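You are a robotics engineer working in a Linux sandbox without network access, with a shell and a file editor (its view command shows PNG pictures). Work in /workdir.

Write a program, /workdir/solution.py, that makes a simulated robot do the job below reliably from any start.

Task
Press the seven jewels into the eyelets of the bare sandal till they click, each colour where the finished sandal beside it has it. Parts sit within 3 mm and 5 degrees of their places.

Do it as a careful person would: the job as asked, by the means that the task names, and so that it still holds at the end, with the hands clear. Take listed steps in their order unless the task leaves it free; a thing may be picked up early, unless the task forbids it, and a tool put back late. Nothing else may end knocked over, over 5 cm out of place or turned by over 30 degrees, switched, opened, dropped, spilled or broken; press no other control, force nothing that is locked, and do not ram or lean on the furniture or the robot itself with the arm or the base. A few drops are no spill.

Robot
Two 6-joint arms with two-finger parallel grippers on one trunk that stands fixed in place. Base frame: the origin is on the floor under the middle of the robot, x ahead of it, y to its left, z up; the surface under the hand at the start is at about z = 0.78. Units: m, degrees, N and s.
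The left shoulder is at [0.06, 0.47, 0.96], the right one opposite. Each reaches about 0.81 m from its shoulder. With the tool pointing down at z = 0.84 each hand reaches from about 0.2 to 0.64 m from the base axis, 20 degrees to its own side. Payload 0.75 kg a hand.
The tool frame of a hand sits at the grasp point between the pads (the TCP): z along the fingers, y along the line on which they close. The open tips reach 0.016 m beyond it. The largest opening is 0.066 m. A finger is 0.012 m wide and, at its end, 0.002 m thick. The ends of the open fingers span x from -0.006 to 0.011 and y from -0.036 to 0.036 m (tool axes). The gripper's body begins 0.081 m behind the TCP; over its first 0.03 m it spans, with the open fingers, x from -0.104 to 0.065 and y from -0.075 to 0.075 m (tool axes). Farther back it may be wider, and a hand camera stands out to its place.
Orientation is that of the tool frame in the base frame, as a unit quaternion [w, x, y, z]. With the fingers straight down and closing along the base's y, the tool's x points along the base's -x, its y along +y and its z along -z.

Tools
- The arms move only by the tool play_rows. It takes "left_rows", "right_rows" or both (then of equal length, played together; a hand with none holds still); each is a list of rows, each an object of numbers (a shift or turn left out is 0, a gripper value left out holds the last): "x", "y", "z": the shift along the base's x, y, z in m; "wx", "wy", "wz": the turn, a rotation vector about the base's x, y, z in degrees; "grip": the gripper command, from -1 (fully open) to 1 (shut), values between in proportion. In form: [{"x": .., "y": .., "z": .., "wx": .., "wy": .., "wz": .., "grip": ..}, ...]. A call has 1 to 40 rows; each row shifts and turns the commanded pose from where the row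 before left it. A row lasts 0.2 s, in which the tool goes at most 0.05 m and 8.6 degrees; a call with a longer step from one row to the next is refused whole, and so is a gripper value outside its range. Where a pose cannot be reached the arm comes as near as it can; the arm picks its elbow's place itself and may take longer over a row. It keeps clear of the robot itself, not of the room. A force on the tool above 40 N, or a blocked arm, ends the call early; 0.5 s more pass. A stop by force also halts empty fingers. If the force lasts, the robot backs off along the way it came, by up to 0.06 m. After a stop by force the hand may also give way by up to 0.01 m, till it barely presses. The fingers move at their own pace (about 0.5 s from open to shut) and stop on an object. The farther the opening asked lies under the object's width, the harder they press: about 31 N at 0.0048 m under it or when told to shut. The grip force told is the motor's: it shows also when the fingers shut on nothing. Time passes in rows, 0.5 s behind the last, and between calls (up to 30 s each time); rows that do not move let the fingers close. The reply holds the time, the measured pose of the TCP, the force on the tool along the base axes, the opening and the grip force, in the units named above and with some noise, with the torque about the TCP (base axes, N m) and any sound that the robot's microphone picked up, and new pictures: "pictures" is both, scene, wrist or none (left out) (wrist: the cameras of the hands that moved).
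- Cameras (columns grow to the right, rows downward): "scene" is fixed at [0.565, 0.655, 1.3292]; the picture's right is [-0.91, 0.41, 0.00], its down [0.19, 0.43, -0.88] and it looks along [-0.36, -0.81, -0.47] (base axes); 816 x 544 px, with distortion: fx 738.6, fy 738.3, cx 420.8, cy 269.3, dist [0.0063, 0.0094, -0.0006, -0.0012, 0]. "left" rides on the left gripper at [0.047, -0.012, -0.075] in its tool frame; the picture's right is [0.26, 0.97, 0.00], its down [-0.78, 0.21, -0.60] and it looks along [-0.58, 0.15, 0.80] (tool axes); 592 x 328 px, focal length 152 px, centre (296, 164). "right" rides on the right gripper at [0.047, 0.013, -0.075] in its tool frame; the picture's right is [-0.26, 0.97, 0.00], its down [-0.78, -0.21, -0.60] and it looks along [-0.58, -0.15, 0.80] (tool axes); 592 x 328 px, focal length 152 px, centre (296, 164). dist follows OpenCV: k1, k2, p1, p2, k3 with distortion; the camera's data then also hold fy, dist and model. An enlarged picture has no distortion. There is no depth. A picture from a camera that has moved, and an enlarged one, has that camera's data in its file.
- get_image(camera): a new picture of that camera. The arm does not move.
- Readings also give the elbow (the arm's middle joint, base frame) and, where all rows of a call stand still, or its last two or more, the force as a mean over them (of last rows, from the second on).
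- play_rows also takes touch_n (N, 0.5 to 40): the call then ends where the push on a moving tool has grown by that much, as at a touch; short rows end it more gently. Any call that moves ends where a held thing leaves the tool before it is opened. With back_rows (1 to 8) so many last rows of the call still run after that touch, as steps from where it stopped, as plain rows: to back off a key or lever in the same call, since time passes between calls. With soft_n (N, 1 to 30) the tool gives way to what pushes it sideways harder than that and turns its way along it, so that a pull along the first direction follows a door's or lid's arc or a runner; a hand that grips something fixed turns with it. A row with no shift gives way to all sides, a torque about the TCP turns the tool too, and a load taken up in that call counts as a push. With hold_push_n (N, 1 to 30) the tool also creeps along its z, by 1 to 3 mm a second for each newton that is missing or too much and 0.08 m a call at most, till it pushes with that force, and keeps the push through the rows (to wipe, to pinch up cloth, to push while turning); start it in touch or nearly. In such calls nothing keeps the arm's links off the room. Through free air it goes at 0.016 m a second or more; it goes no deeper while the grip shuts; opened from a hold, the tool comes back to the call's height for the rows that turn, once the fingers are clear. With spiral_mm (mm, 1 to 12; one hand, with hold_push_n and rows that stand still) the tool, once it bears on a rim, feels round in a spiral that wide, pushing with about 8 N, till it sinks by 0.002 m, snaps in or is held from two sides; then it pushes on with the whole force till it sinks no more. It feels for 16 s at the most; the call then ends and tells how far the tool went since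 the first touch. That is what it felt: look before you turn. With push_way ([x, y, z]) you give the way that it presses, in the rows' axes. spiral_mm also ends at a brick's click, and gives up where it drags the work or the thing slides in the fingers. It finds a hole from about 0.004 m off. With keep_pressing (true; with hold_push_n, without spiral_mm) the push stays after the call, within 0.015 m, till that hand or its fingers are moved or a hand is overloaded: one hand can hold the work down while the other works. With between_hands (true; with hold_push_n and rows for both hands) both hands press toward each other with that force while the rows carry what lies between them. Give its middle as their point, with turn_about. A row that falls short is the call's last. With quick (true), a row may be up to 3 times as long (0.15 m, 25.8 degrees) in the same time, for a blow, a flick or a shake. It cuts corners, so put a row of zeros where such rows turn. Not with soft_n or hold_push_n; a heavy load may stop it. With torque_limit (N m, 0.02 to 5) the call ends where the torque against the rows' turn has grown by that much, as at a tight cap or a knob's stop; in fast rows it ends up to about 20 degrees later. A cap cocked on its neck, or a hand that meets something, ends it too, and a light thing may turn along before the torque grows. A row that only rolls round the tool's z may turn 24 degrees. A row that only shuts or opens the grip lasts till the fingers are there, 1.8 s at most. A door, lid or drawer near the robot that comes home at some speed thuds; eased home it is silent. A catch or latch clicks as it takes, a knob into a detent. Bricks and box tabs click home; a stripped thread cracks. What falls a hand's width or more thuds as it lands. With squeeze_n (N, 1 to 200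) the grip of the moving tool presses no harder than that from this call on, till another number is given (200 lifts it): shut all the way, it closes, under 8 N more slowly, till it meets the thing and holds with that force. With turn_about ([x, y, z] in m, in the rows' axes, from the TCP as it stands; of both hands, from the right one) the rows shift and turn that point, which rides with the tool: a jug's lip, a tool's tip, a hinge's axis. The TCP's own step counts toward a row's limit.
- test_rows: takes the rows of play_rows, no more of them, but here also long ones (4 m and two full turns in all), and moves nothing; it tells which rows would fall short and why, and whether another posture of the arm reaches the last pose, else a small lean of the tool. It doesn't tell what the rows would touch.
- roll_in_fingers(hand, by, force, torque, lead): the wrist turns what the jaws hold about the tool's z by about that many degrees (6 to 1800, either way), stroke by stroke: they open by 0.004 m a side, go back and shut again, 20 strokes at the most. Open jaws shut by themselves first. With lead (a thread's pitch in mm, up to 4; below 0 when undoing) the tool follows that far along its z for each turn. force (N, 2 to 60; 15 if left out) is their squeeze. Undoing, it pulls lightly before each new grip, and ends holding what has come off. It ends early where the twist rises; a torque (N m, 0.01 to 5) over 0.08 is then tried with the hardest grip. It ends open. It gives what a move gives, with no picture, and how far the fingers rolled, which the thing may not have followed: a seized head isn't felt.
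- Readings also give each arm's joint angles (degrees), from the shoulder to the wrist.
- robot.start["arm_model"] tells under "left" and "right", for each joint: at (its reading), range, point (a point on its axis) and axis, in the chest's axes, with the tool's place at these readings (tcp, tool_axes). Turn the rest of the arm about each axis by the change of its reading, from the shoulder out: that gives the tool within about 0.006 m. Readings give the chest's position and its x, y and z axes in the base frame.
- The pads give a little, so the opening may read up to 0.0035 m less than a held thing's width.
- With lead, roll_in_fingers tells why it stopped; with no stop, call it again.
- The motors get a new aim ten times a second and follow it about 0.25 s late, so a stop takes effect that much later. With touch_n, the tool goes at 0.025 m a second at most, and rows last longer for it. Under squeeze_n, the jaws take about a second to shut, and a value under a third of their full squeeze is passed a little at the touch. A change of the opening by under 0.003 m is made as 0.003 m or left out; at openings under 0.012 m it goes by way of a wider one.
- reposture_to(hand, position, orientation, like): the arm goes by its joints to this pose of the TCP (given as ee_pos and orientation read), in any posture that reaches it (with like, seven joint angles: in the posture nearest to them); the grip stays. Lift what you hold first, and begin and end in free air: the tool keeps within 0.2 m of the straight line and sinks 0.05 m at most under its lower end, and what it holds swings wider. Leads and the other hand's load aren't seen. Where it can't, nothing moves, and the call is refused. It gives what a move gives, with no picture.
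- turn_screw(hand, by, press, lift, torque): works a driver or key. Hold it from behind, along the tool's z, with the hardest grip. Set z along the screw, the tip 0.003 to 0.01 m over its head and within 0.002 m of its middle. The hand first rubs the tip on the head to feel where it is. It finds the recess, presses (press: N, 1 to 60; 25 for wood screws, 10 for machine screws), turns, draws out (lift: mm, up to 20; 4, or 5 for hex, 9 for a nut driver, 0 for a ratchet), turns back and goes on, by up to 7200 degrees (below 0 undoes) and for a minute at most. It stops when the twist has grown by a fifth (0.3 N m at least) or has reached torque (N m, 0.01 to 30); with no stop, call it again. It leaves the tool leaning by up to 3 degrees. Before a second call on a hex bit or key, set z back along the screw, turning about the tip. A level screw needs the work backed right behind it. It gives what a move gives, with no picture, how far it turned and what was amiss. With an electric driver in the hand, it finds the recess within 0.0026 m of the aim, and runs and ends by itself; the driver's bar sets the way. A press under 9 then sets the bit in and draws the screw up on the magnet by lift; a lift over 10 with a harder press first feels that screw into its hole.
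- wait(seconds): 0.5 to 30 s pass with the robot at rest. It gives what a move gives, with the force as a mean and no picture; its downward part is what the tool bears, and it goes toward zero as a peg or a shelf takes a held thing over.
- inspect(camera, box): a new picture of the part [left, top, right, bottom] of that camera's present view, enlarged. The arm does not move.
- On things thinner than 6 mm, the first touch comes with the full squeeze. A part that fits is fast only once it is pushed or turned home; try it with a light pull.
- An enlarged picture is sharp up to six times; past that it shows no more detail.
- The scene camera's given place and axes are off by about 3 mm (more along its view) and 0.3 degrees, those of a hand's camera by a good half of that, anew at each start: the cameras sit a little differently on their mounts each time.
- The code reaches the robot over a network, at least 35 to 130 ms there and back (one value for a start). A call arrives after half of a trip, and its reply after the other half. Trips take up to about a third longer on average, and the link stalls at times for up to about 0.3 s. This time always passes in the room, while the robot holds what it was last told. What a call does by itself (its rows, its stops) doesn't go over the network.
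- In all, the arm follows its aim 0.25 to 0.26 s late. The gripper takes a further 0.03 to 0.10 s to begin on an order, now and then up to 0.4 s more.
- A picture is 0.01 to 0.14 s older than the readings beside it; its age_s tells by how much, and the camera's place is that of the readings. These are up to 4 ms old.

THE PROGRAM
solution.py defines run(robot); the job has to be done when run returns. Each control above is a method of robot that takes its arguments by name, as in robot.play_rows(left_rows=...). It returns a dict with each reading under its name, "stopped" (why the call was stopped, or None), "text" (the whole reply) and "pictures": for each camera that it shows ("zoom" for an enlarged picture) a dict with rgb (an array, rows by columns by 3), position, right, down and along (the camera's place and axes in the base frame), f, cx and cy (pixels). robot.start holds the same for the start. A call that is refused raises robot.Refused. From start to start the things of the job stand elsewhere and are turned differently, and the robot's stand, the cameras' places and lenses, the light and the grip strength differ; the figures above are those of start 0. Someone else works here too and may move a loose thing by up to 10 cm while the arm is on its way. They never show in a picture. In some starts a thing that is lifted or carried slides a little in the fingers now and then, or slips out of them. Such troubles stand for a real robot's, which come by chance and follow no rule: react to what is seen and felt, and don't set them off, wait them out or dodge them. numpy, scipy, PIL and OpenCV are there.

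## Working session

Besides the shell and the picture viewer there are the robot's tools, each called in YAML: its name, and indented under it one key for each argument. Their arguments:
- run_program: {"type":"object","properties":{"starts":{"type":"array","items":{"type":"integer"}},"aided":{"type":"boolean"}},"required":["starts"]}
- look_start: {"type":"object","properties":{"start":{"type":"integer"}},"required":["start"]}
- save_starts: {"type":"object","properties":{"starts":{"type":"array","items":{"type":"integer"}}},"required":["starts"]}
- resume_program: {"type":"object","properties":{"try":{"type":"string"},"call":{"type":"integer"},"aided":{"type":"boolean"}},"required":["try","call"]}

Start 0 reads:
time: 0.0
left_ee_pos: [0.2791, 0.0739, 1.0621]
left_orientation: [-0.003, 0.002, 1.0, 0.007]
left_contact_force: [-0.2, -0.1, 0.2]
left_moment: [0.02, -0.01, -0.01]
left_gripper_width: 0.066
left_finger_force: 0.1
left_joint angles: [61.1, 19.9, 0.0, 62.4, 0.0, 98.5, 60.8]
left_elbow: [0.1369, 0.3309, 1.2221]
right_ee_pos: [0.3214, -0.1458, 1.0508]
right_orientation: [-0.005, -0.002, 1.0, -0.006]
right_contact_force: [0.2, 0.0, -0.4]
right_moment: [0.01, -0.01, -0.04]
right_gripper_width: 0.066
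right_finger_force: 0.2
right_joint angles: [51.1, 11.8, 0.0, 76.4, 0.1, 92.7, 50.9]
right_elbow: [0.135, -0.377, 1.241]
chest position: [-0.0001, -0.0, 0.96]
chest axes: [[1.0, -0.0002, 0.0], [0.0002, 1.0, 0.0], [0.0, 0.0, 1.0]]
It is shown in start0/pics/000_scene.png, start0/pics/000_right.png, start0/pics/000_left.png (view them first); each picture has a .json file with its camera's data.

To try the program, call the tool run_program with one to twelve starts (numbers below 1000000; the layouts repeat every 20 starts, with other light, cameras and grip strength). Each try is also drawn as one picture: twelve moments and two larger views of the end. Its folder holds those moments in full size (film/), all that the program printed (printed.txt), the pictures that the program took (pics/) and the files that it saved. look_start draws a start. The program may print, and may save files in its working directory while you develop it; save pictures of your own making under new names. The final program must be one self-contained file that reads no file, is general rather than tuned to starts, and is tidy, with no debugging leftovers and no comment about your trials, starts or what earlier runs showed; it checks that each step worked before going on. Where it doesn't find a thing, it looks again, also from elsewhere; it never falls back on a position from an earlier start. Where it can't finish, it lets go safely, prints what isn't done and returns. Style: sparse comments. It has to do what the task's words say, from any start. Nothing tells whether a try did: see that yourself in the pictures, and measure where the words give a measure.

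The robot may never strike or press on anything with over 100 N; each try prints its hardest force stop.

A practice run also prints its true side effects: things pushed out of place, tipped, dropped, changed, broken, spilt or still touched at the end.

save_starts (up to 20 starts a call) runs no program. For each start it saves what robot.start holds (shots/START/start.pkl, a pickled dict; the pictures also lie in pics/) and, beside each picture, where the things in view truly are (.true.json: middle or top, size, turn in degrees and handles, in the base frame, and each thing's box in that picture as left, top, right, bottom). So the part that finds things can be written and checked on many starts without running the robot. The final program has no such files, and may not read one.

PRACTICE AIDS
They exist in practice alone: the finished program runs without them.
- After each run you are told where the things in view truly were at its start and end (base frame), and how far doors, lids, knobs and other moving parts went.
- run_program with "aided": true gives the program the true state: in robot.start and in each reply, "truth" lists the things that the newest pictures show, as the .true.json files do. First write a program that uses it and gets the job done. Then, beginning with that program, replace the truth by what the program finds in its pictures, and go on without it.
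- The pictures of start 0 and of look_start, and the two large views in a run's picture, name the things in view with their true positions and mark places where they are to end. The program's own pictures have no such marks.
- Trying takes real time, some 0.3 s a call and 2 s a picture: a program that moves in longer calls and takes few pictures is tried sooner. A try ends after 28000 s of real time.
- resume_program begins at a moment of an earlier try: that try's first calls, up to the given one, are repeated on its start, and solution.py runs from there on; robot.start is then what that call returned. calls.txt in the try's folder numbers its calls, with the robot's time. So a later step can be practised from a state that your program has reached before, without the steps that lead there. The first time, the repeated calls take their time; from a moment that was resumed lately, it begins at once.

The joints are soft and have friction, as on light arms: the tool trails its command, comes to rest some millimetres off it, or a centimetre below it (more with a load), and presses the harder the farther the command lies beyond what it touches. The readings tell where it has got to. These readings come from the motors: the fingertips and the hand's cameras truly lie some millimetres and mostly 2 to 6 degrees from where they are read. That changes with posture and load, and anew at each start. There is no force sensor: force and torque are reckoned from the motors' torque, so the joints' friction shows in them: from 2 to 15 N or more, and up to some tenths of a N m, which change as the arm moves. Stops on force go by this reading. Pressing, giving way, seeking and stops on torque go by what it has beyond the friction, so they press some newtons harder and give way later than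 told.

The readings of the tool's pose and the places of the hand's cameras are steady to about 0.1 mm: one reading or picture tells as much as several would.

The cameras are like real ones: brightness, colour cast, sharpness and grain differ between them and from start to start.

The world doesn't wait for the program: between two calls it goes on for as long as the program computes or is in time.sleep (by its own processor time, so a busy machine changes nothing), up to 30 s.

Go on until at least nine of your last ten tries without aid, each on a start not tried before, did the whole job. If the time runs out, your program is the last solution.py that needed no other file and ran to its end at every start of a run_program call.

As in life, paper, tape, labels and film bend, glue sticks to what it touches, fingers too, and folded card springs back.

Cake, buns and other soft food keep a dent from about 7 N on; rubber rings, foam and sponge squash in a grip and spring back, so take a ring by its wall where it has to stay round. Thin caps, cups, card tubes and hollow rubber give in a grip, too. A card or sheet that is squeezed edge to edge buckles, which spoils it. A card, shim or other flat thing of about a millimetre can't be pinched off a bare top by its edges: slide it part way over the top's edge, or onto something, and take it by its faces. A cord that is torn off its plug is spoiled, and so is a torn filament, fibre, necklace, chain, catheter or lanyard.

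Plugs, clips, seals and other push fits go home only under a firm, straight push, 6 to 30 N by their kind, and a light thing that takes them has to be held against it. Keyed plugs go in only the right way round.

```bash
cd /workdir; ls -laR . | head -50; cat start0/pics/*.json; nproc; free -g; python3 -c "import cv2, numpy, scipy; print(cv2.__version__, numpy.__version__, scipy.__version__)"
```

```text
.:
total 16
drwxr-xr-x  4 agent agent 4096 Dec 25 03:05 .
drwxr-xr-x 22 root  root  4096 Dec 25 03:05 ..
drwxr-xr-x  2 agent agent 4096 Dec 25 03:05 pics
drwxr-xr-x  3 agent agent 4096 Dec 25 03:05 start0

./pics:
total 8
drwxr-xr-x 2 agent agent 4096 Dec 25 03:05 .
drwxr-xr-x 4 agent agent 4096 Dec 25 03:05 ..

./start0:
total 12
drwxr-xr-x 3 agent agent 4096 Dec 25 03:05 .
drwxr-xr-x 4 agent agent 4096 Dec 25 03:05 ..
drwxr-xr-x 2 agent agent 4096 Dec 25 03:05 pics

./start0/pics:
total 1180
drwxr-xr-x 2 agent agent   4096 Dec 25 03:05 .
drwxr-xr-x 3 agent agent   4096 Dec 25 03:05 ..
-rw-r--r-- 1 agent agent    196 Jan  1  1970 000_left.json
-rw-r--r-- 1 agent agent 303537 Jan  1  1970 000_left.png
-rw-r--r-- 1 agent agent    198 Jan  1  1970 000_right.json
-rw-r--r-- 1 agent agent 268527 Jan  1  1970 000_right.png
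-rw-r--r-- 1 agent agent    273 Jan  1  1970 000_scene.json
-rw-r--r-- 1 agent agent 609536 Jan  1  1970 000_scene.png
{"position": [0.2317, 0.0607, 1.1381], "right": [-0.2495, 0.9683, 0.0163], "down": [0.7812, 0.1912, 0.5944], "along": [0.5723, 0.161, -0.804], "f": 152.4, "cx": 296.0, "cy": 164.0, "age_s": 0.034}{"position": [0.2747, -0.1322, 1.127], "right": [0.2556, 0.9667, -0.012], "down": [0.7821, -0.1994, 0.5904], "along": [0.5683, -0.1603, -0.807], "f": 152.4, "cx": 296.0, "cy": 164.0, "age_s": 0.038}{"position": [0.565, 0.655, 1.3292], "right": [-0.9109, 0.4126, 0.0], "down": [0.1929, 0.4258, -0.884], "along": [-0.3648, -0.8053, -0.4674], "f": 738.6, "cx": 420.8, "cy": 269.3, "fy": 738.3, "dist": [0.0063, 0.0094, -0.0006, -0.0012, 0], "model": "radial", "age_s": 0.04}2
               total        used        free      shared  buff/cache   available
Mem:               3           0           3           0           0           3
Swap:              0           0           0
4.12.0 2.3.5 1.16.1
```

View /workdir/start0/pics/000_scene.png

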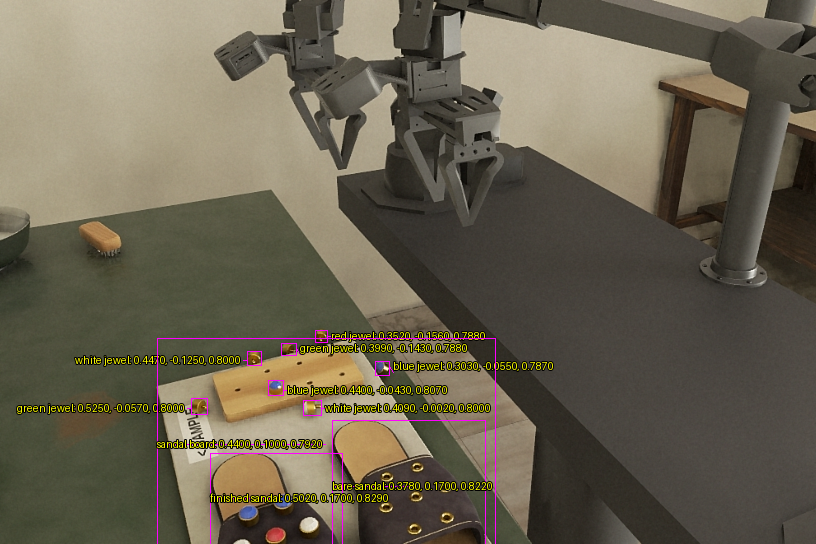

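View /workdir/start0/pics/000_right.png

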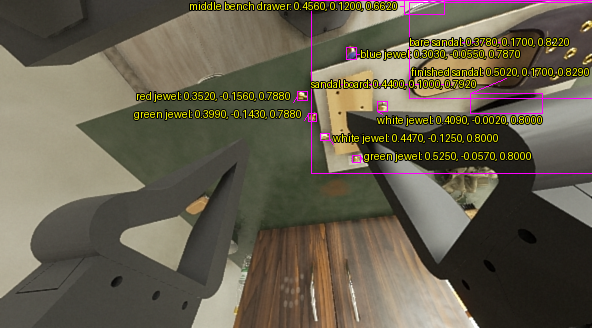

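View /workdir/start0/pics/000_left.png

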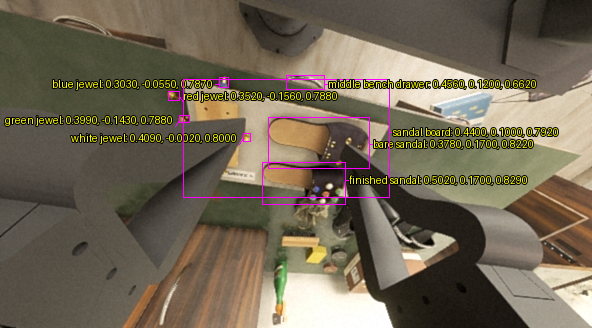

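save_starts:
  starts: [0,1,2,3,4,5,6,7,8,9,10,11,12,13,14,15,16,17,18,19]

```text
shots/0: start.pkl, pics/000_scene.true.json, pics/000_right.true.json, pics/000_left.true.json
shots/1: start.pkl, pics/000_scene.true.json, pics/000_right.true.json, pics/000_left.true.json
shots/2: start.pkl, pics/000_scene.true.json, pics/000_right.true.json, pics/000_left.true.json
shots/3: start.pkl, pics/000_scene.true.json, pics/000_right.true.json, pics/000_left.true.json
shots/4: start.pkl, pics/000_scene.true.json, pics/000_right.true.json, pics/000_left.true.json
shots/5: start.pkl, pics/000_scene.true.json, pics/000_right.true.json, pics/000_left.true.json
shots/6: start.pkl, pics/000_scene.true.json, pics/000_right.true.json, pics/000_left.true.json
shots/7: start.pkl, pics/000_scene.true.json, pics/000_right.true.json, pics/000_left.true.json
shots/8: start.pkl, pics/000_scene.true.json, pics/000_right.true.json, pics/000_left.true.json
shots/9: start.pkl, pics/000_scene.true.json, pics/000_right.true.json, pics/000_left.true.json
shots/10: start.pkl, pics/000_scene.true.json, pics/000_right.true.json, pics/000_left.true.json
shots/11: start.pkl, pics/000_scene.true.json, pics/000_right.true.json, pics/000_left.true.json
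shots/12: start.pkl, pics/000_scene.true.json, pics/000_right.true.json, pics/000_left.true.json
shots/13: start.pkl, pics/000_scene.true.json, pics/000_right.true.json, pics/000_left.true.json
shots/14: start.pkl, pics/000_scene.true.json, pics/000_right.true.json, pics/000_left.true.json
shots/15: start.pkl, pics/000_scene.true.json, pics/000_right.true.json, pics/000_left.true.json
shots/16: start.pkl, pics/000_scene.true.json, pics/000_right.true.json, pics/000_left.true.json
shots/17: start.pkl, pics/000_scene.true.json, pics/000_right.true.json, pics/000_left.true.json
shots/18: start.pkl, pics/000_scene.true.json, pics/000_right.true.json, pics/000_left.true.json
shots/19: start.pkl, pics/000_scene.true.json, pics/000_right.true.json, pics/000_left.true.json
```

```bash
cd /workdir; ls shots/0 shots/0/pics; cat shots/0/pics/000_scene.true.json; python3 -c "
import pickle
d=pickle.load(open('shots/0/start.pkl','rb'))
for k,v in d.items():
    if k=='pictures':
        for c,p in v.items(): print(c,{a:(b.shape if a=='rgb' else b) for a,b in p.items()})
    else: print(k,':',v)
"
```

```text
shots/0:
pics
start.pkl

shots/0/pics:
000_left.json
000_left.png
000_left.true.json
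000_right.json
000_right.png
000_right.true.json
000_scene.json
000_scene.png
000_scene.true.json
{"time_s": 0.0, "things": [{"name": "red jewel", "centre": [0.352, -0.156, 0.788], "size": [0.016, 0.016, 0.019], "yaw": -116.0, "tilt": 90, "foot_top_z": [0.78, 0.796], "box": [315, 330, 327, 342]}, {"name": "white jewel", "centre": [0.409, -0.002, 0.8], "size": [0.016, 0.016, 0.019], "yaw": 77.0, "tilt": 90, "foot_top_z": [0.791, 0.809], "box": [303, 400, 321, 415]}, {"name": "white jewel", "centre": [0.447, -0.125, 0.8], "size": [0.016, 0.016, 0.019], "yaw": 158.0, "tilt": 90, "foot_top_z": [0.791, 0.809], "box": [247, 351, 261, 365]}, {"name": "green jewel", "centre": [0.399, -0.143, 0.788], "size": [0.016, 0.016, 0.019], "yaw": -50.0, "tilt": 90, "foot_top_z": [0.78, 0.796], "box": [281, 343, 296, 355]}, {"name": "green jewel", "centre": [0.525, -0.057, 0.8], "size": [0.016, 0.016, 0.019], "yaw": 44.0, "tilt": 90, "foot_top_z": [0.791, 0.809], "box": [191, 398, 207, 414]}, {"name": "blue jewel", "centre": [0.303, -0.055, 0.787], "size": [0.016, 0.016, 0.019], "yaw": -9.0, "tilt": 50, "foot_top_z": [0.774, 0.801], "box": [375, 361, 389, 375]}, {"name": "blue jewel", "centre": [0.44, -0.043, 0.807], "size": [0.016, 0.016, 0.019], "yaw": -90.0, "tilt": 0, "foot_top_z": [0.797, 0.816], "box": [268, 380, 283, 395]}, {"name": "bare sandal", "centre": [0.378, 0.17, 0.822], "size": [0.25, 0.103, 0.061], "yaw": 90.0, "tilt": 0, "foot_top_z": [0.792, 0.853], "box": [332, 420, 485, 549]}, {"name": "sandal board", "centre": [0.44, 0.1, 0.792], "size": [0.46, 0.25, 0.024], "yaw": -90.0, "tilt": 0, "foot_top_z": [0.78, 0.804], "box": [157, 338, 495, 549]}, {"name": "finished sandal", "centre": [0.502, 0.17, 0.829], "size": [0.25, 0.103, 0.073], "yaw": 90.0, "tilt": 0, "foot_top_z": [0.792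, 0.865], "box": [210, 453, 342, 549]}, {"name": "middle bench drawer", "centre": [0.456, 0.12, 0.662], "handles": [[0.269, 0.12, 0.677]], "moves": "slides", "axis": [-1.0, 0.0, 0.0], "now": 0.0, "shut_open": [0.0, 0.33]}]}stopped : None
text : time: 0.0
left_ee_pos: [0.2791, 0.0739, 1.0621]
left_orientation: [-0.003, 0.002, 1.0, 0.007]
left_contact_force: [-0.2, -0.1, 0.2]
left_moment: [0.02, -0.01, -0.01]
left_gripper_width: 0.066
left_finger_force: 0.1
left_joint angles: [61.1, 19.9, 0.0, 62.4, 0.0, 98.5, 60.8]
left_elbow: [0.1369, 0.3309, 1.2221]
right_ee_pos: [0.3214, -0.1458, 1.0508]
right_orientation: [-0.005, -0.002, 1.0, -0.006]
right_contact_force: [0.2, 0.0, -0.4]
right_moment: [0.01, -0.01, -0.04]
right_gripper_width: 0.066
right_finger_force: 0.2
right_joint angles: [51.1, 11.8, 0.0, 76.4, 0.1, 92.7, 50.9]
right_elbow: [0.135, -0.377, 1.241]
chest position: [-0.0001, -0.0, 0.96]
chest axes: [[1.0, -0.0002, 0.0], [0.0002, 1.0, 0.0], [0.0, 0.0, 1.0]]
time : 0.0
left_ee_pos : [0.2791, 0.0739, 1.0621]
left_orientation : [-0.003, 0.002, 1.0, 0.007]
left_contact_force : [-0.2, -0.1, 0.2]
left_moment : [0.02, -0.01, -0.01]
left_gripper_width : 0.066
left_finger_force : 0.1
left_joint angles : [61.1, 19.9, 0.0, 62.4, 0.0, 98.5, 60.8]
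left_elbow : [0.1369, 0.3309, 1.2221]
right_ee_pos : [0.3214, -0.1458, 1.0508]
right_orientation : [-0.005, -0.002, 1.0, -0.006]
right_contact_force : [0.2, 0.0, -0.4]
right_moment : [0.01, -0.01, -0.04]
right_gripper_width : 0.066
right_finger_force : 0.2
right_joint angles : [51.1, 11.8, 0.0, 76.4, 0.1, 92.7, 50.9]
right_elbow : [0.135, -0.377, 1.241]
chest position : [-0.0001, -0.0, 0.96]
chest axes : [[1.0, -0.0002, 0.0], [0.0002, 1.0, 0.0], [0.0, 0.0, 1.0]]
scene {'position': array([0.565 , 0.655 , 1.3292]), 'right': array([-0.9109,  0.4126,  0.    ]), 'down': array([ 0.1929,  0.4258, -0.884 ]), 'along': array([-0.3648, -0.8053, -0.4674]), 'f': 738.6, 'cx': 420.8, 'cy': 269.3, 'fy': 738.3, 'dist': array([ 0.0063,  0.0094, -0.0006, -0.0012,  0.    ]), 'model': 'radial', 'age_s': 0.04, 'rgb': (544, 816, 3)}
right {'position': array([ 0.2747, -0.1322,  1.127 ]), 'right': array([ 0.2556,  0.9667, -0.012 ]), 'down': array([ 0.7821, -0.1994,  0.5904]), 'along': array([ 0.5683, -0.1603, -0.807 ]), 'f': 152.4, 'cx': 296.0, 'cy': 164.0, 'age_s': 0.038, 'rgb': (328, 592, 3)}
left {'position': array([0.2317, 0.0607, 1.1381]), 'right': array([-0.2495,  0.9683,  0.0163]), 'down': array([0.7812, 0.1912, 0.5944]), 'along': array([ 0.5723,  0.161 , -0.804 ]), 'f': 152.4, 'cx': 296.0, 'cy': 164.0, 'age_s': 0.034, 'rgb': (328, 592, 3)}
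arm_model : {'left': {'at': [61.06, 19.95, 0.0, 62.38, 0.0, 98.54, 60.78], 'range': [[-175.0, 175.0], [-104.0, 70.0], [0.0, 0.0], [2.0, 178.0], [-175.0, 175.0], [-105.0, 126.0], [-175.0, 175.0]], 'point': [[0.06, 0.47, -0.0481], [0.06, 0.47, 0.0], [0.06, 0.47, 0.0], [0.1366, 0.3315, 0.2617], [0.2325, 0.158, 0.2884], [0.2805, 0.0713, 0.3018], [0.2797, 0.0727, 0.197]], 'axis': [[0.0, 0.0, -1.0], [0.8751, 0.484, 0.0], [0.0, 0.0, 0.0], [0.8751, 0.484, 0.0], [-0.4796, 0.8673, -0.1336], [0.8751, 0.484, 0.0], [0.0073, -0.0133, 0.9999]], 'slides': [False, False, False, False, False, False, False], 'tcp': [0.2791, 0.0739, 0.102], 'tool_axes': [[-1.0, 0.004, 0.0066], [0.0041, 0.9999, 0.0132], [-0.0065, 0.0133, -0.9999]]}, 'right': {'at': [51.12, 11.84, 0.0, 76.42, 0.07, 92.66, 50.9], 'range': [[-175.0, 175.0], [-104.0, 70.0], [0.0, 0.0], [2.0, 178.0], [-175.0, 175.0], [-105.0, 126.0], [-175.0, 175.0]], 'point': [[0.06, -0.47, -0.048], [0.06, -0.47, 0.0], [0.06, -0.47, 0.0], [0.1352, -0.3767, 0.2814], [0.2607, -0.2211, 0.2875], [0.3234, -0.1433, 0.2905], [0.3223, -0.1445, 0.1858]], 'axis': [[0.0, 0.0, 1.0], [-0.7785, 0.6277, 0.0], [0.0, 0.0, 0.0], [-0.7785, 0.6277, 0.0], [0.6274, 0.7781, 0.0304], [-0.7785, 0.6276, 0.0012], [-0.0109, -0.0117, -0.9999]], 'slides': [False, False, False, False, False, False, False], 'tcp': [0.3213, -0.1456, 0.0908], 'tool_axes': [[-0.9999, -0.003, 0.0102], [-0.0032, 0.9999, -0.0116], [-0.0101, -0.0117, -0.9999]]}}
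```

```bash
cd /workdir; mkdir -p v; python3 -c "
from PIL import Image
for k in range(4):
    W=Image.new('RGB',(816*2,544*3))
    for i in range(5):
        s=k*5+i
        W.paste(Image.open(f'shots/{s}/pics/000_scene.png'),((i%2)*816,(i//2)*544))
    W.save(f'v/sc{k}.png')
"
```

```text
(no output)
```

View /workdir/v/sc0.png

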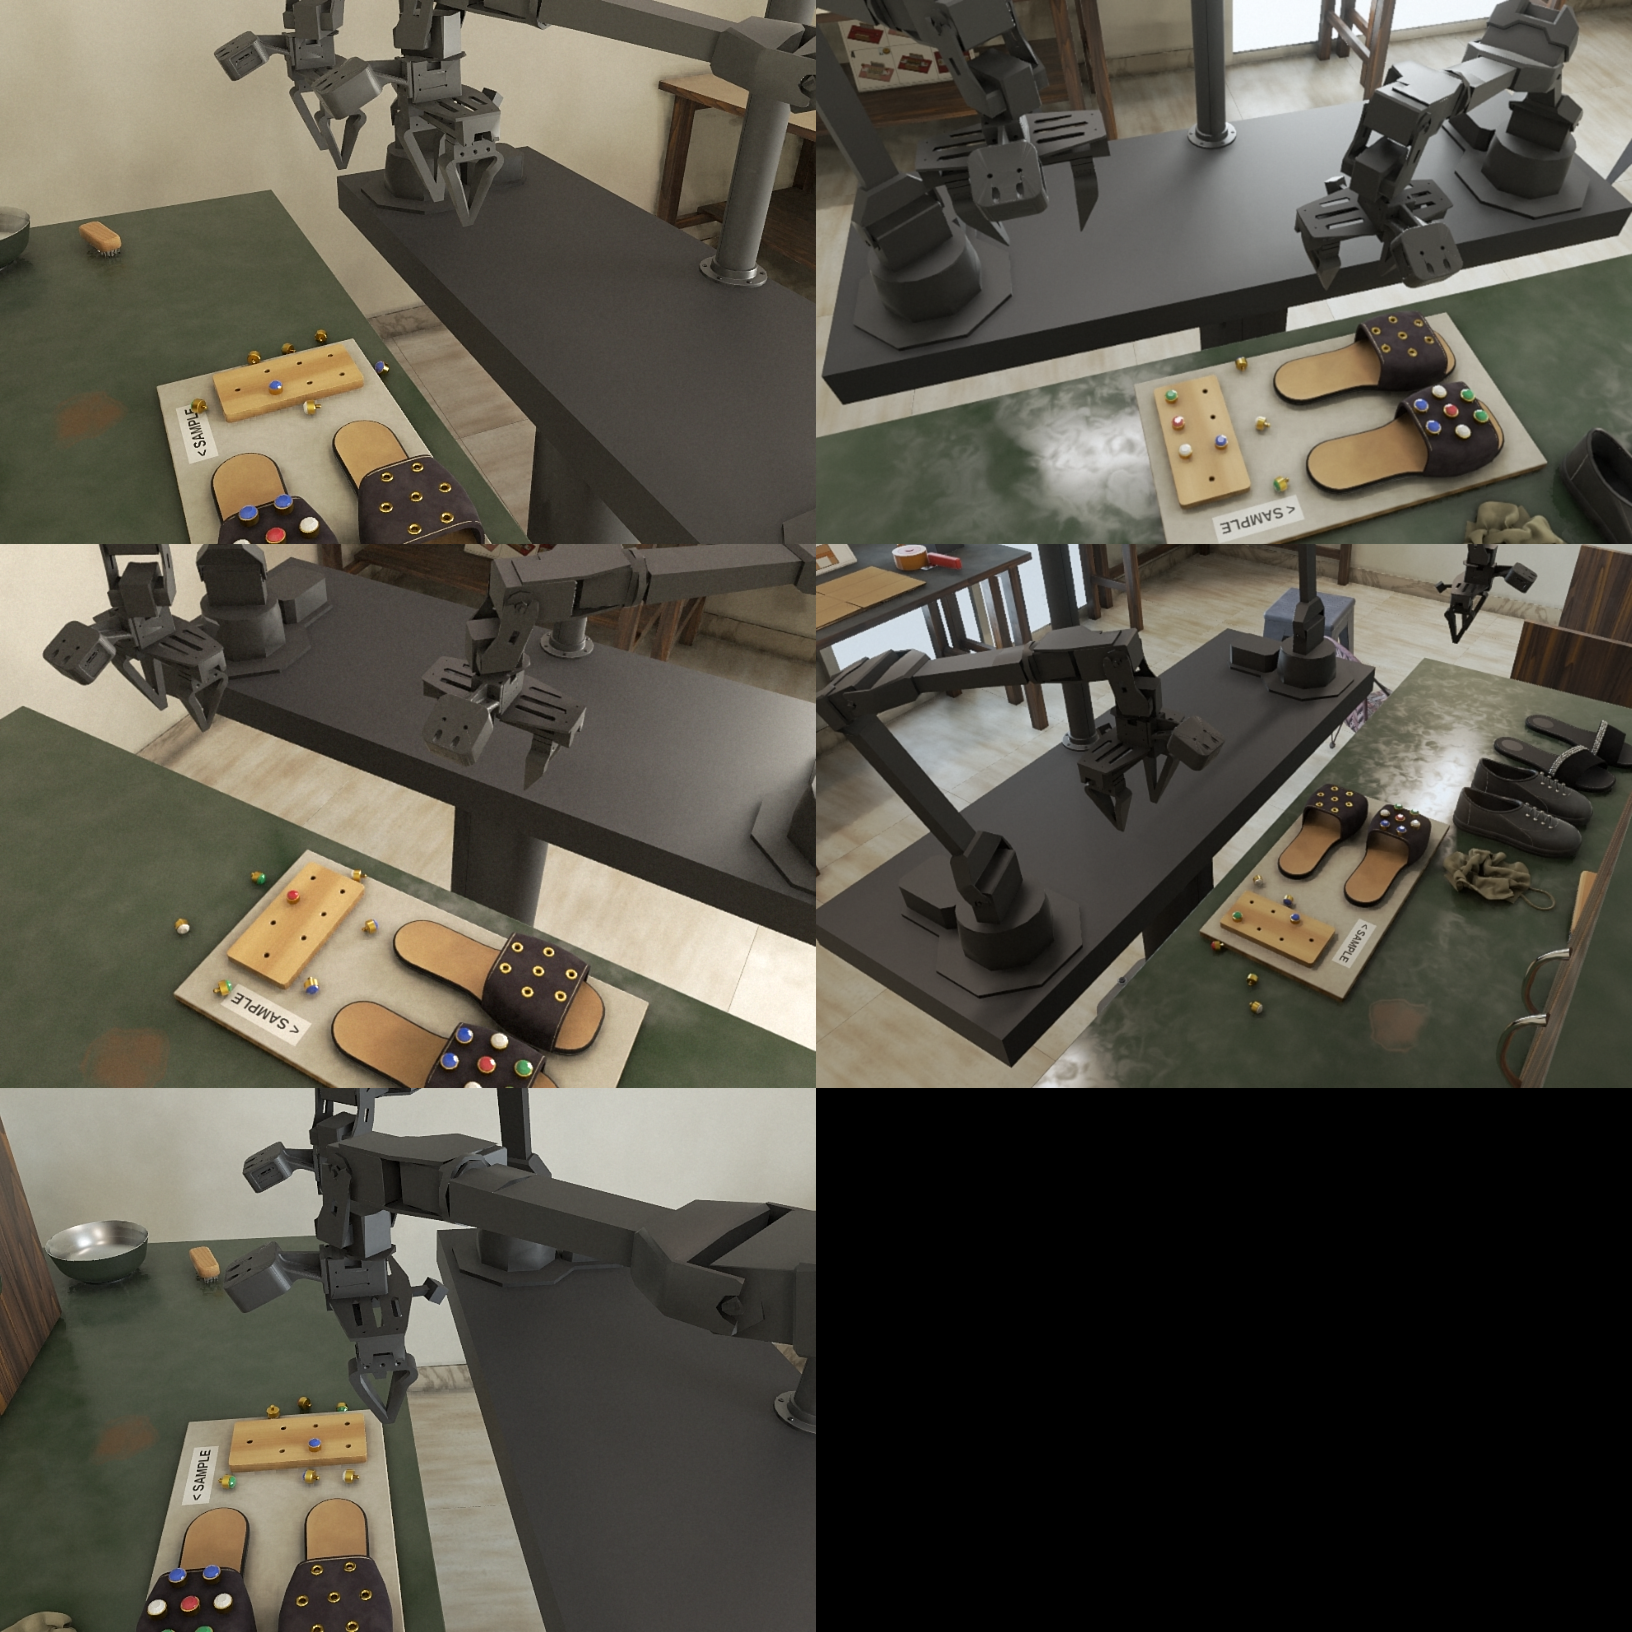

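View /workdir/v/sc1.png

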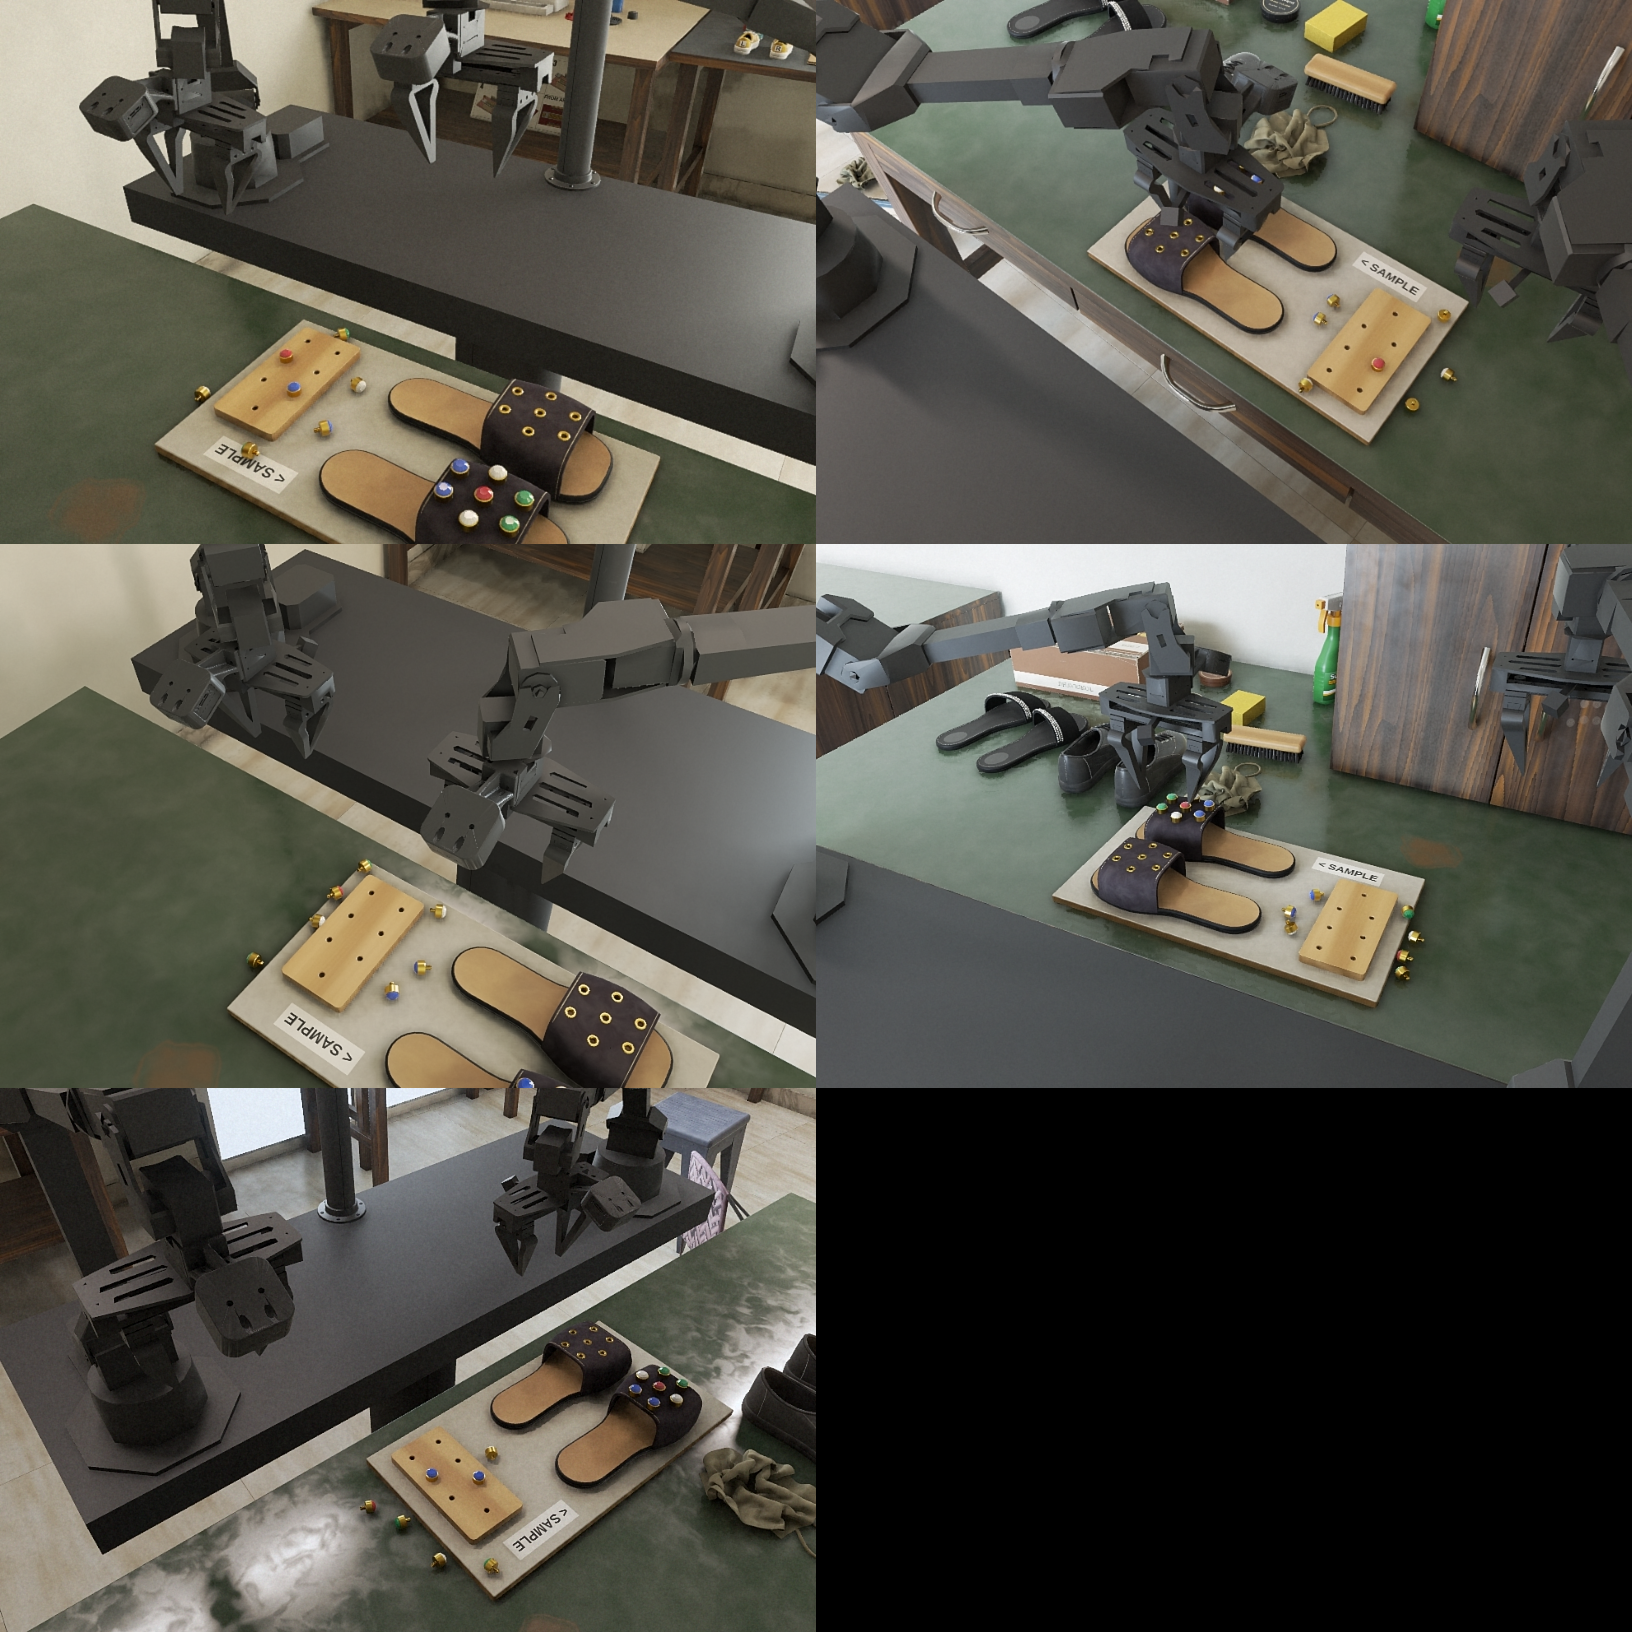

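```bash
cd /workdir; python3 -c "
import json,pickle
for s in range(20):
    th={}
    for c in ['scene','left','right']:
        for t in json.load(open(f'shots/{s}/pics/000_{c}.true.json'))['things']:
            th[(t['name'],tuple(t['centre']))]=t
    d=pickle.load(open(f'shots/{s}/start.pkl','rb'))
    print('---',s,d['left_ee_pos'],d['right_ee_pos'],d['pictures']['scene']['position'],d['arm_model']['left']['point'][1],d['chest position'])
    print('  ',' | '.join(f\"{t['name'].replace(' jewel','')} {t['centre']} y{t.get('yaw'):.0f} t{t.get('tilt')}\" for t in th.values() if 'yaw' in t))
"
```

```text
--- 0 [0.2791, 0.0739, 1.0621] [0.3214, -0.1458, 1.0508] [0.565  0.655  1.3292] [0.06, 0.47, 0.0] [-0.0001, -0.0, 0.96]
   red [0.352, -0.156, 0.788] y-116 t90 | white [0.409, -0.002, 0.8] y77 t90 | white [0.447, -0.125, 0.8] y158 t90 | green [0.399, -0.143, 0.788] y-50 t90 | green [0.525, -0.057, 0.8] y44 t90 | blue [0.303, -0.055, 0.787] y-9 t50 | blue [0.44, -0.043, 0.807] y-90 t0 | bare sandal [0.378, 0.17, 0.822] y90 t0 | sandal board [0.44, 0.1, 0.792] y-90 t0 | finished sandal [0.502, 0.17, 0.829] y90 t0
--- 1 [0.3516, 0.0193, 1.0111] [0.302, -0.2901, 1.1132] [ 0.8001 -0.2389  1.5203] [0.06, 0.47, 0.0] [-0.0, 0.0001, 0.9598]
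   red [0.35, -0.187, 0.807] y-90 t0 | white [0.374, -0.085, 0.8] y-126 t90 | white [0.39, -0.187, 0.807] y-90 t0 | green [0.31, -0.187, 0.807] y-90 t0 | green [0.456, -0.088, 0.8] y-71 t90 | blue [0.28, -0.085, 0.8] y173 t90 | blue [0.39, -0.143, 0.807] y-90 t0 | bare sandal [0.328, 0.07, 0.822] y90 t0 | sandal board [0.39, 0.0, 0.792] y-90 t0 | finished sandal [0.452, 0.07, 0.829] y90 t0 | school shoe [0.621, 0.275, 0.815] y4 t0
--- 2 [0.3359, 0.1081, 1.0128] [0.4197, -0.2374, 1.0131] [0.8686 0.3249 1.5052] [0.06, 0.47, 0.0] [-0.0001, -0.0, 0.9601]
   red [0.45, -0.087, 0.807] y-90 t0 | white [0.376, -0.041, 0.8] y-60 t90 | white [0.539, -0.188, 0.788] y-31 t90 | green [0.434, -0.158, 0.788] y87 t90 | green [0.587, -0.082, 0.8] y138 t90 | blue [0.437, 0.013, 0.8] y141 t90 | blue [0.535, 0.0, 0.8] y50 t90 | bare sandal [0.428, 0.17, 0.822] y90 t0 | sandal board [0.49, 0.1, 0.792] y-90 t0 | finished sandal [0.552, 0.17, 0.829] y90 t0
--- 3 [0.3955, 0.4699, 1.0352] [0.261, -0.3843, 1.1119] [ 0.7394 -0.9152  1.6628] [0.06, 0.47, 0.0] [-0.0, -0.0001, 0.96]
   red [0.306, -0.288, 0.788] y-114 t90 | white [0.29, -0.14, 0.8] y-38 t90 | white [0.414, -0.356, 0.788] y-92 t90 | green [0.31, -0.237, 0.807] y-90 t0 | green [0.385, -0.318, 0.788] y101 t90 | blue [0.357, -0.154, 0.8] y-71 t90 | blue [0.39, -0.193, 0.807] y-90 t0 | flat sandal [0.624, 0.487, 0.807] y-12 t0 | school shoe [0.619, 0.335, 0.815] y4 t0 | flat sandal [0.656, 0.613, 0.807] y-12 t0 | school shoe [0.621, 0.225, 0.815] y4 t0
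--- 4 [0.3285, 0.1289, 1.0133] [0.3284, -0.1272, 1.0131] [0.3474 0.6534 1.3932] [0.06, 0.47, 0.0] [0.0, 0.0001, 0.9602]
   red [0.415, -0.157, 0.788] y-40 t90 | white [0.358, 0.008, 0.8] y75 t90 | white [0.455, -0.126, 0.802] y-86 t180 | green [0.366, -0.141, 0.788] y2 t90 | green [0.502, 0.0, 0.8] y73 t90 | blue [0.4, -0.043, 0.807] y-90 t0 | blue [0.404, 0.003, 0.8] y67 t90 | bare sandal [0.378, 0.17, 0.822] y90 t0 | sandal board [0.44, 0.1, 0.792] y-90 t0 | finished sandal [0.502, 0.17, 0.829] y90 t0
--- 5 [0.2834, 0.0536, 1.0833] [0.3621, -0.2059, 1.0135] [0.8474 0.3375 1.3668] [0.06, 0.47, 0.0] [0.0002, 0.0001, 0.96]
   red [0.35, -0.137, 0.807] y-90 t0 | white [0.34, -0.044, 0.8] y75 t90 | white [0.433, -0.194, 0.788] y-175 t90 | green [0.276, -0.112, 0.8] y133 t90 | green [0.477, -0.08, 0.8] y-83 t90 | blue [0.415, -0.036, 0.8] y136 t90 | blue [0.39, -0.093, 0.807] y-90 t0 | bare sandal [0.328, 0.12, 0.822] y90 t0 | sandal board [0.39, 0.05, 0.792] y-90 t0 | finished sandal [0.452, 0.12, 0.829] y90 t0
--- 6 [0.286, 0.037, 1.0535] [0.3845, -0.2525, 1.0553] [-0.0523 -0.2698  1.604 ] [0.06, 0.47, 0.0] [0.0, 0.0001, 0.96]
   red [0.4, -0.137, 0.807] y-90 t0 | white [0.325, -0.081, 0.8] y88 t90 | white [0.453, -0.211, 0.788] y177 t90 | green [0.389, -0.195, 0.79] y-114 t180 | green [0.518, -0.165, 0.802] y109 t180 | blue [0.416, -0.043, 0.8] y1 t90 | blue [0.45, -0.041, 0.8] y163 t90 | bare sandal [0.378, 0.12, 0.822] y90 t0 | sandal board [0.44, 0.05, 0.792] y-90 t0 | finished sandal [0.502, 0.12, 0.829] y90 t0
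--- 7 [0.3231, 0.1436, 1.0127] [0.3243, -0.1394, 1.0135] [0.7143 0.3146 1.5291] [0.06, 0.47, 0.0] [-0.0, -0.0001, 0.96]
   red [0.333, -0.075, 0.8] y139 t90 | white [0.285, 0.042, 0.8] y98 t90 | white [0.376, -0.067, 0.8] y94 t90 | green [0.281, -0.07, 0.8] y150 t90 | green [0.452, -0.096, 0.788] y-83 t90 | blue [0.358, 0.071, 0.8] y-38 t90 | blue [0.4, 0.059, 0.8] y41 t90 | bare sandal [0.328, 0.22, 0.822] y90 t0 | sandal board [0.39, 0.15, 0.792] y-90 t0 | finished sandal [0.452, 0.22, 0.829] y90 t0
--- 8 [0.2875, -0.0044, 1.011] [0.3611, -0.4039, 1.0882] [-0.3276 -0.3802  1.4445] [0.06, 0.47, 0.0] [0.0002, -0.0, 0.96]
   red [0.355, -0.292, 0.788] y177 t90 | white [0.332, -0.146, 0.802] y111 t144 | white [0.395, -0.296, 0.788] y80 t90 | green [0.325, -0.297, 0.788] y51 t90 | green [0.427, -0.275, 0.8] y117 t90 | blue [0.361, -0.133, 0.8] y-2 t90 | blue [0.409, -0.155, 0.8] y36 t90 | bare sandal [0.328, 0.02, 0.822] y90 t0 | sandal board [0.39, -0.05, 0.792] y-90 t0 | finished sandal [0.452, 0.02, 0.829] y90 t0
--- 9 [0.2875, -0.0101, 1.0114] [0.3551, -0.463, 1.145] [ 0.771  -0.5892  1.5232] [0.06, 0.47, 0.0] [0.0002, -0.0001, 0.9601]
   red [0.327, -0.321, 0.788] y65 t90 | white [0.367, -0.149, 0.8] y145 t90 | white [0.44, -0.3, 0.788] y-178 t90 | green [0.371, -0.299, 0.788] y-107 t90 | green [0.489, -0.26, 0.8] y178 t90 | blue [0.35, -0.237, 0.807] y-23 t0 | blue [0.39, -0.193, 0.807] y-90 t0 | bare sandal [0.328, 0.02, 0.822] y90 t0 | sandal board [0.39, -0.05, 0.792] y-90 t0 | finished sandal [0.452, 0.02, 0.829] y90 t0
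--- 10 [0.278, 0.078, 1.0671] [0.2893, -0.2033, 1.1398] [ 0.5991 -0.6028  1.4474] [0.06, 0.47, 0.0] [0.0, 0.0001, 0.96]
   red [0.418, -0.215, 0.788] y48 t90 | white [0.366, -0.062, 0.802] y109 t122 | white [0.457, -0.167, 0.8] y103 t90 | green [0.36, -0.137, 0.807] y-90 t0 | green [0.579, -0.093, 0.79] y-69 t144 | blue [0.425, -0.063, 0.8] y92 t90 | blue [0.461, -0.059, 0.8] y86 t90 | bare sandal [0.378, 0.12, 0.822] y90 t0 | sandal board [0.44, 0.05, 0.792] y-90 t0 | finished sandal [0.502, 0.12, 0.829] y90 t0
--- 11 [0.3103, 0.1685, 1.0521] [0.3294, -0.1241, 1.0364] [ 0.7579 -0.4452  1.4568] [0.06, 0.47, 0.0] [0.0001, 0.0002, 0.9601]
   red [0.373, -0.121, 0.788] y-42 t90 | white [0.322, 0.013, 0.802] y168 t180 | white [0.42, -0.181, 0.788] y91 t90 | green [0.339, -0.102, 0.788] y143 t90 | green [0.56, -0.097, 0.788] y-47 t90 | blue [0.4, 0.007, 0.807] y-90 t0 | blue [0.452, 0.039, 0.8] y142 t90 | bare sandal [0.378, 0.22, 0.822] y90 t0 | sandal board [0.44, 0.15, 0.792] y-90 t0 | finished sandal [0.502, 0.22, 0.829] y90 t0
--- 12 [0.2782, 0.077, 1.0537] [0.3269, -0.1328, 1.0127] [0.7648 0.1804 1.5537] [0.06, 0.47, 0.0] [-0.0001, 0.0001, 0.96]
   red [0.418, -0.123, 0.8] y123 t90 | white [0.395, -0.003, 0.8] y44 t90 | white [0.457, -0.13, 0.8] y154 t90 | green [0.41, -0.196, 0.788] y-42 t90 | green [0.468, -0.009, 0.8] y-21 t90 | blue [0.345, -0.002, 0.8] y72 t90 | blue [0.44, -0.043, 0.807] y-90 t0 | bare sandal [0.378, 0.17, 0.822] y90 t0 | sandal board [0.44, 0.1, 0.792] y-90 t0 | finished sandal [0.502, 0.17, 0.829] y90 t0
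--- 13 [0.2876, -0.0211, 1.0134] [0.343, -0.4012, 1.0893] [ 0.7573 -0.3618  1.6346] [0.06, 0.47, 0.0] [0.0001, -0.0003, 0.9602]
   red [0.329, -0.269, 0.788] y-95 t90 | white [0.322, -0.108, 0.8] y-9 t90 | white [0.383, -0.242, 0.788] y-173 t90 | green [0.318, -0.247, 0.788] y-85 t90 | green [0.503, -0.172, 0.8] y153 t90 | blue [0.377, -0.107, 0.802] y81 t180 | blue [0.39, -0.187, 0.807] y-169 t0 | bare sandal [0.328, 0.07, 0.822] y90 t0 | sandal board [0.39, 0.0, 0.792] y-90 t0 | finished sandal [0.452, 0.07, 0.829] y90 t0
--- 14 [0.322, 0.1446, 1.013] [0.2672, -0.1098, 1.0717] [0.699  0.346  1.5275] [0.06, 0.47, 0.0] [-0.0001, 0.0001, 0.9599]
   red [0.371, -0.135, 0.788] y78 t90 | white [0.31, 0.007, 0.807] y-90 t0 | white [0.39, -0.037, 0.807] y-90 t0 | green [0.335, -0.108, 0.788] y54 t90 | green [0.415, -0.099, 0.788] y-70 t90 | blue [0.35, 0.007, 0.807] y-90 t0 | blue [0.39, 0.007, 0.807] y-90 t0 | bare sandal [0.328, 0.22, 0.822] y90 t0 | sandal board [0.39, 0.15, 0.792] y-90 t0 | finished sandal [0.452, 0.22, 0.829] y90 t0
--- 15 [0.351, 0.0217, 1.011] [0.328, -0.259, 1.1093] [0.8781 0.0045 1.4062] [0.06, 0.47, 0.0] [-0.0, -0.0, 0.96]
   red [0.276, -0.203, 0.8] y51 t90 | white [0.34, -0.086, 0.8] y33 t90 | white [0.39, -0.187, 0.807] y-90 t0 | green [0.336, -0.226, 0.8] y110 t90 | green [0.394, -0.243, 0.788] y-177 t90 | blue [0.281, -0.112, 0.8] y101 t90 | blue [0.38, -0.106, 0.802] y101 t180 | bare sandal [0.328, 0.07, 0.822] y90 t0 | sandal board [0.39, 0.0, 0.792] y-90 t0 | finished sandal [0.452, 0.07, 0.829] y90 t0 | school shoe [0.621, 0.275, 0.815] y4 t0
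--- 16 [0.2879, -0.0012, 1.0115] [0.4095, -0.3492, 1.0761] [0.827  0.3753 1.403 ] [0.06, 0.47, 0.0] [0.0002, 0.0, 0.9598]
   red [0.373, -0.283, 0.788] y26 t90 | white [0.365, -0.106, 0.802] y71 t180 | white [0.444, -0.273, 0.788] y26 t90 | green [0.329, -0.18, 0.8] y32 t90 | green [0.487, -0.271, 0.788] y14 t90 | blue [0.4, -0.143, 0.807] y-90 t0 | blue [0.44, -0.143, 0.807] y-90 t0 | bare sandal [0.378, 0.07, 0.822] y90 t0 | sandal board [0.44, 0.0, 0.792] y-90 t0 | finished sandal [0.502, 0.07, 0.829] y90 t0
--- 17 [0.3421, 0.0831, 1.0125] [0.2609, -0.1236, 1.1037] [0.8574 0.0951 1.5161] [0.06, 0.47, 0.0] [-0.0001, -0.0, 0.96]
   red [0.4, -0.143, 0.788] y-10 t90 | white [0.381, -0.118, 0.8] y169 t90 | white [0.439, -0.146, 0.788] y-43 t90 | green [0.328, -0.145, 0.788] y-144 t90 | green [0.478, -0.153, 0.788] y0 t90 | blue [0.364, -0.009, 0.8] y-114 t90 | blue [0.484, -0.008, 0.8] y64 t90 | bare sandal [0.378, 0.17, 0.822] y90 t0 | sandal board [0.44, 0.1, 0.792] y-90 t0 | finished sandal [0.502, 0.17, 0.829] y90 t0
--- 18 [0.3047, 0.1798, 1.1135] [0.3333, -0.115, 1.0124] [ 0.6525 -0.2873  1.5703] [0.06, 0.47, 0.0] [-0.0001, 0.0001, 0.96]
   red [0.424, -0.069, 0.8] y18 t90 | white [0.329, 0.015, 0.8] y-146 t90 | white [0.465, -0.1, 0.788] y7 t90 | green [0.326, -0.118, 0.788] y-164 t90 | green [0.529, 0.05, 0.8] y4 t90 | blue [0.362, 0.045, 0.8] y11 t90 | blue [0.44, 0.007, 0.807] y-90 t0 | bare sandal [0.378, 0.22, 0.822] y90 t0 | sandal board [0.44, 0.15, 0.792] y-90 t0 | finished sandal [0.502, 0.22, 0.829] y90 t0
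--- 19 [0.351, 0.0301, 1.0115] [0.3816, -0.41, 1.0917] [-0.1586 -0.4229  1.605 ] [0.06, 0.47, 0.0] [-0.0, -0.0001, 0.96]
   red [0.279, -0.182, 0.8] y-4 t90 | white [0.31, -0.143, 0.807] y-90 t0 | white [0.39, -0.187, 0.807] y-90 t0 | green [0.343, -0.217, 0.8] y-3 t90 | green [0.439, -0.226, 0.8] y51 t90 | blue [0.317, -0.089, 0.8] y107 t90 | blue [0.39, -0.143, 0.807] y-90 t0 | bare sandal [0.328, 0.07, 0.822] y90 t0 | sandal board [0.39, 0.0, 0.792] y-90 t0 | finished sandal [0.452, 0.07, 0.829] y90 t0 | school shoe [0.621, 0.275, 0.815] y4 t0
```

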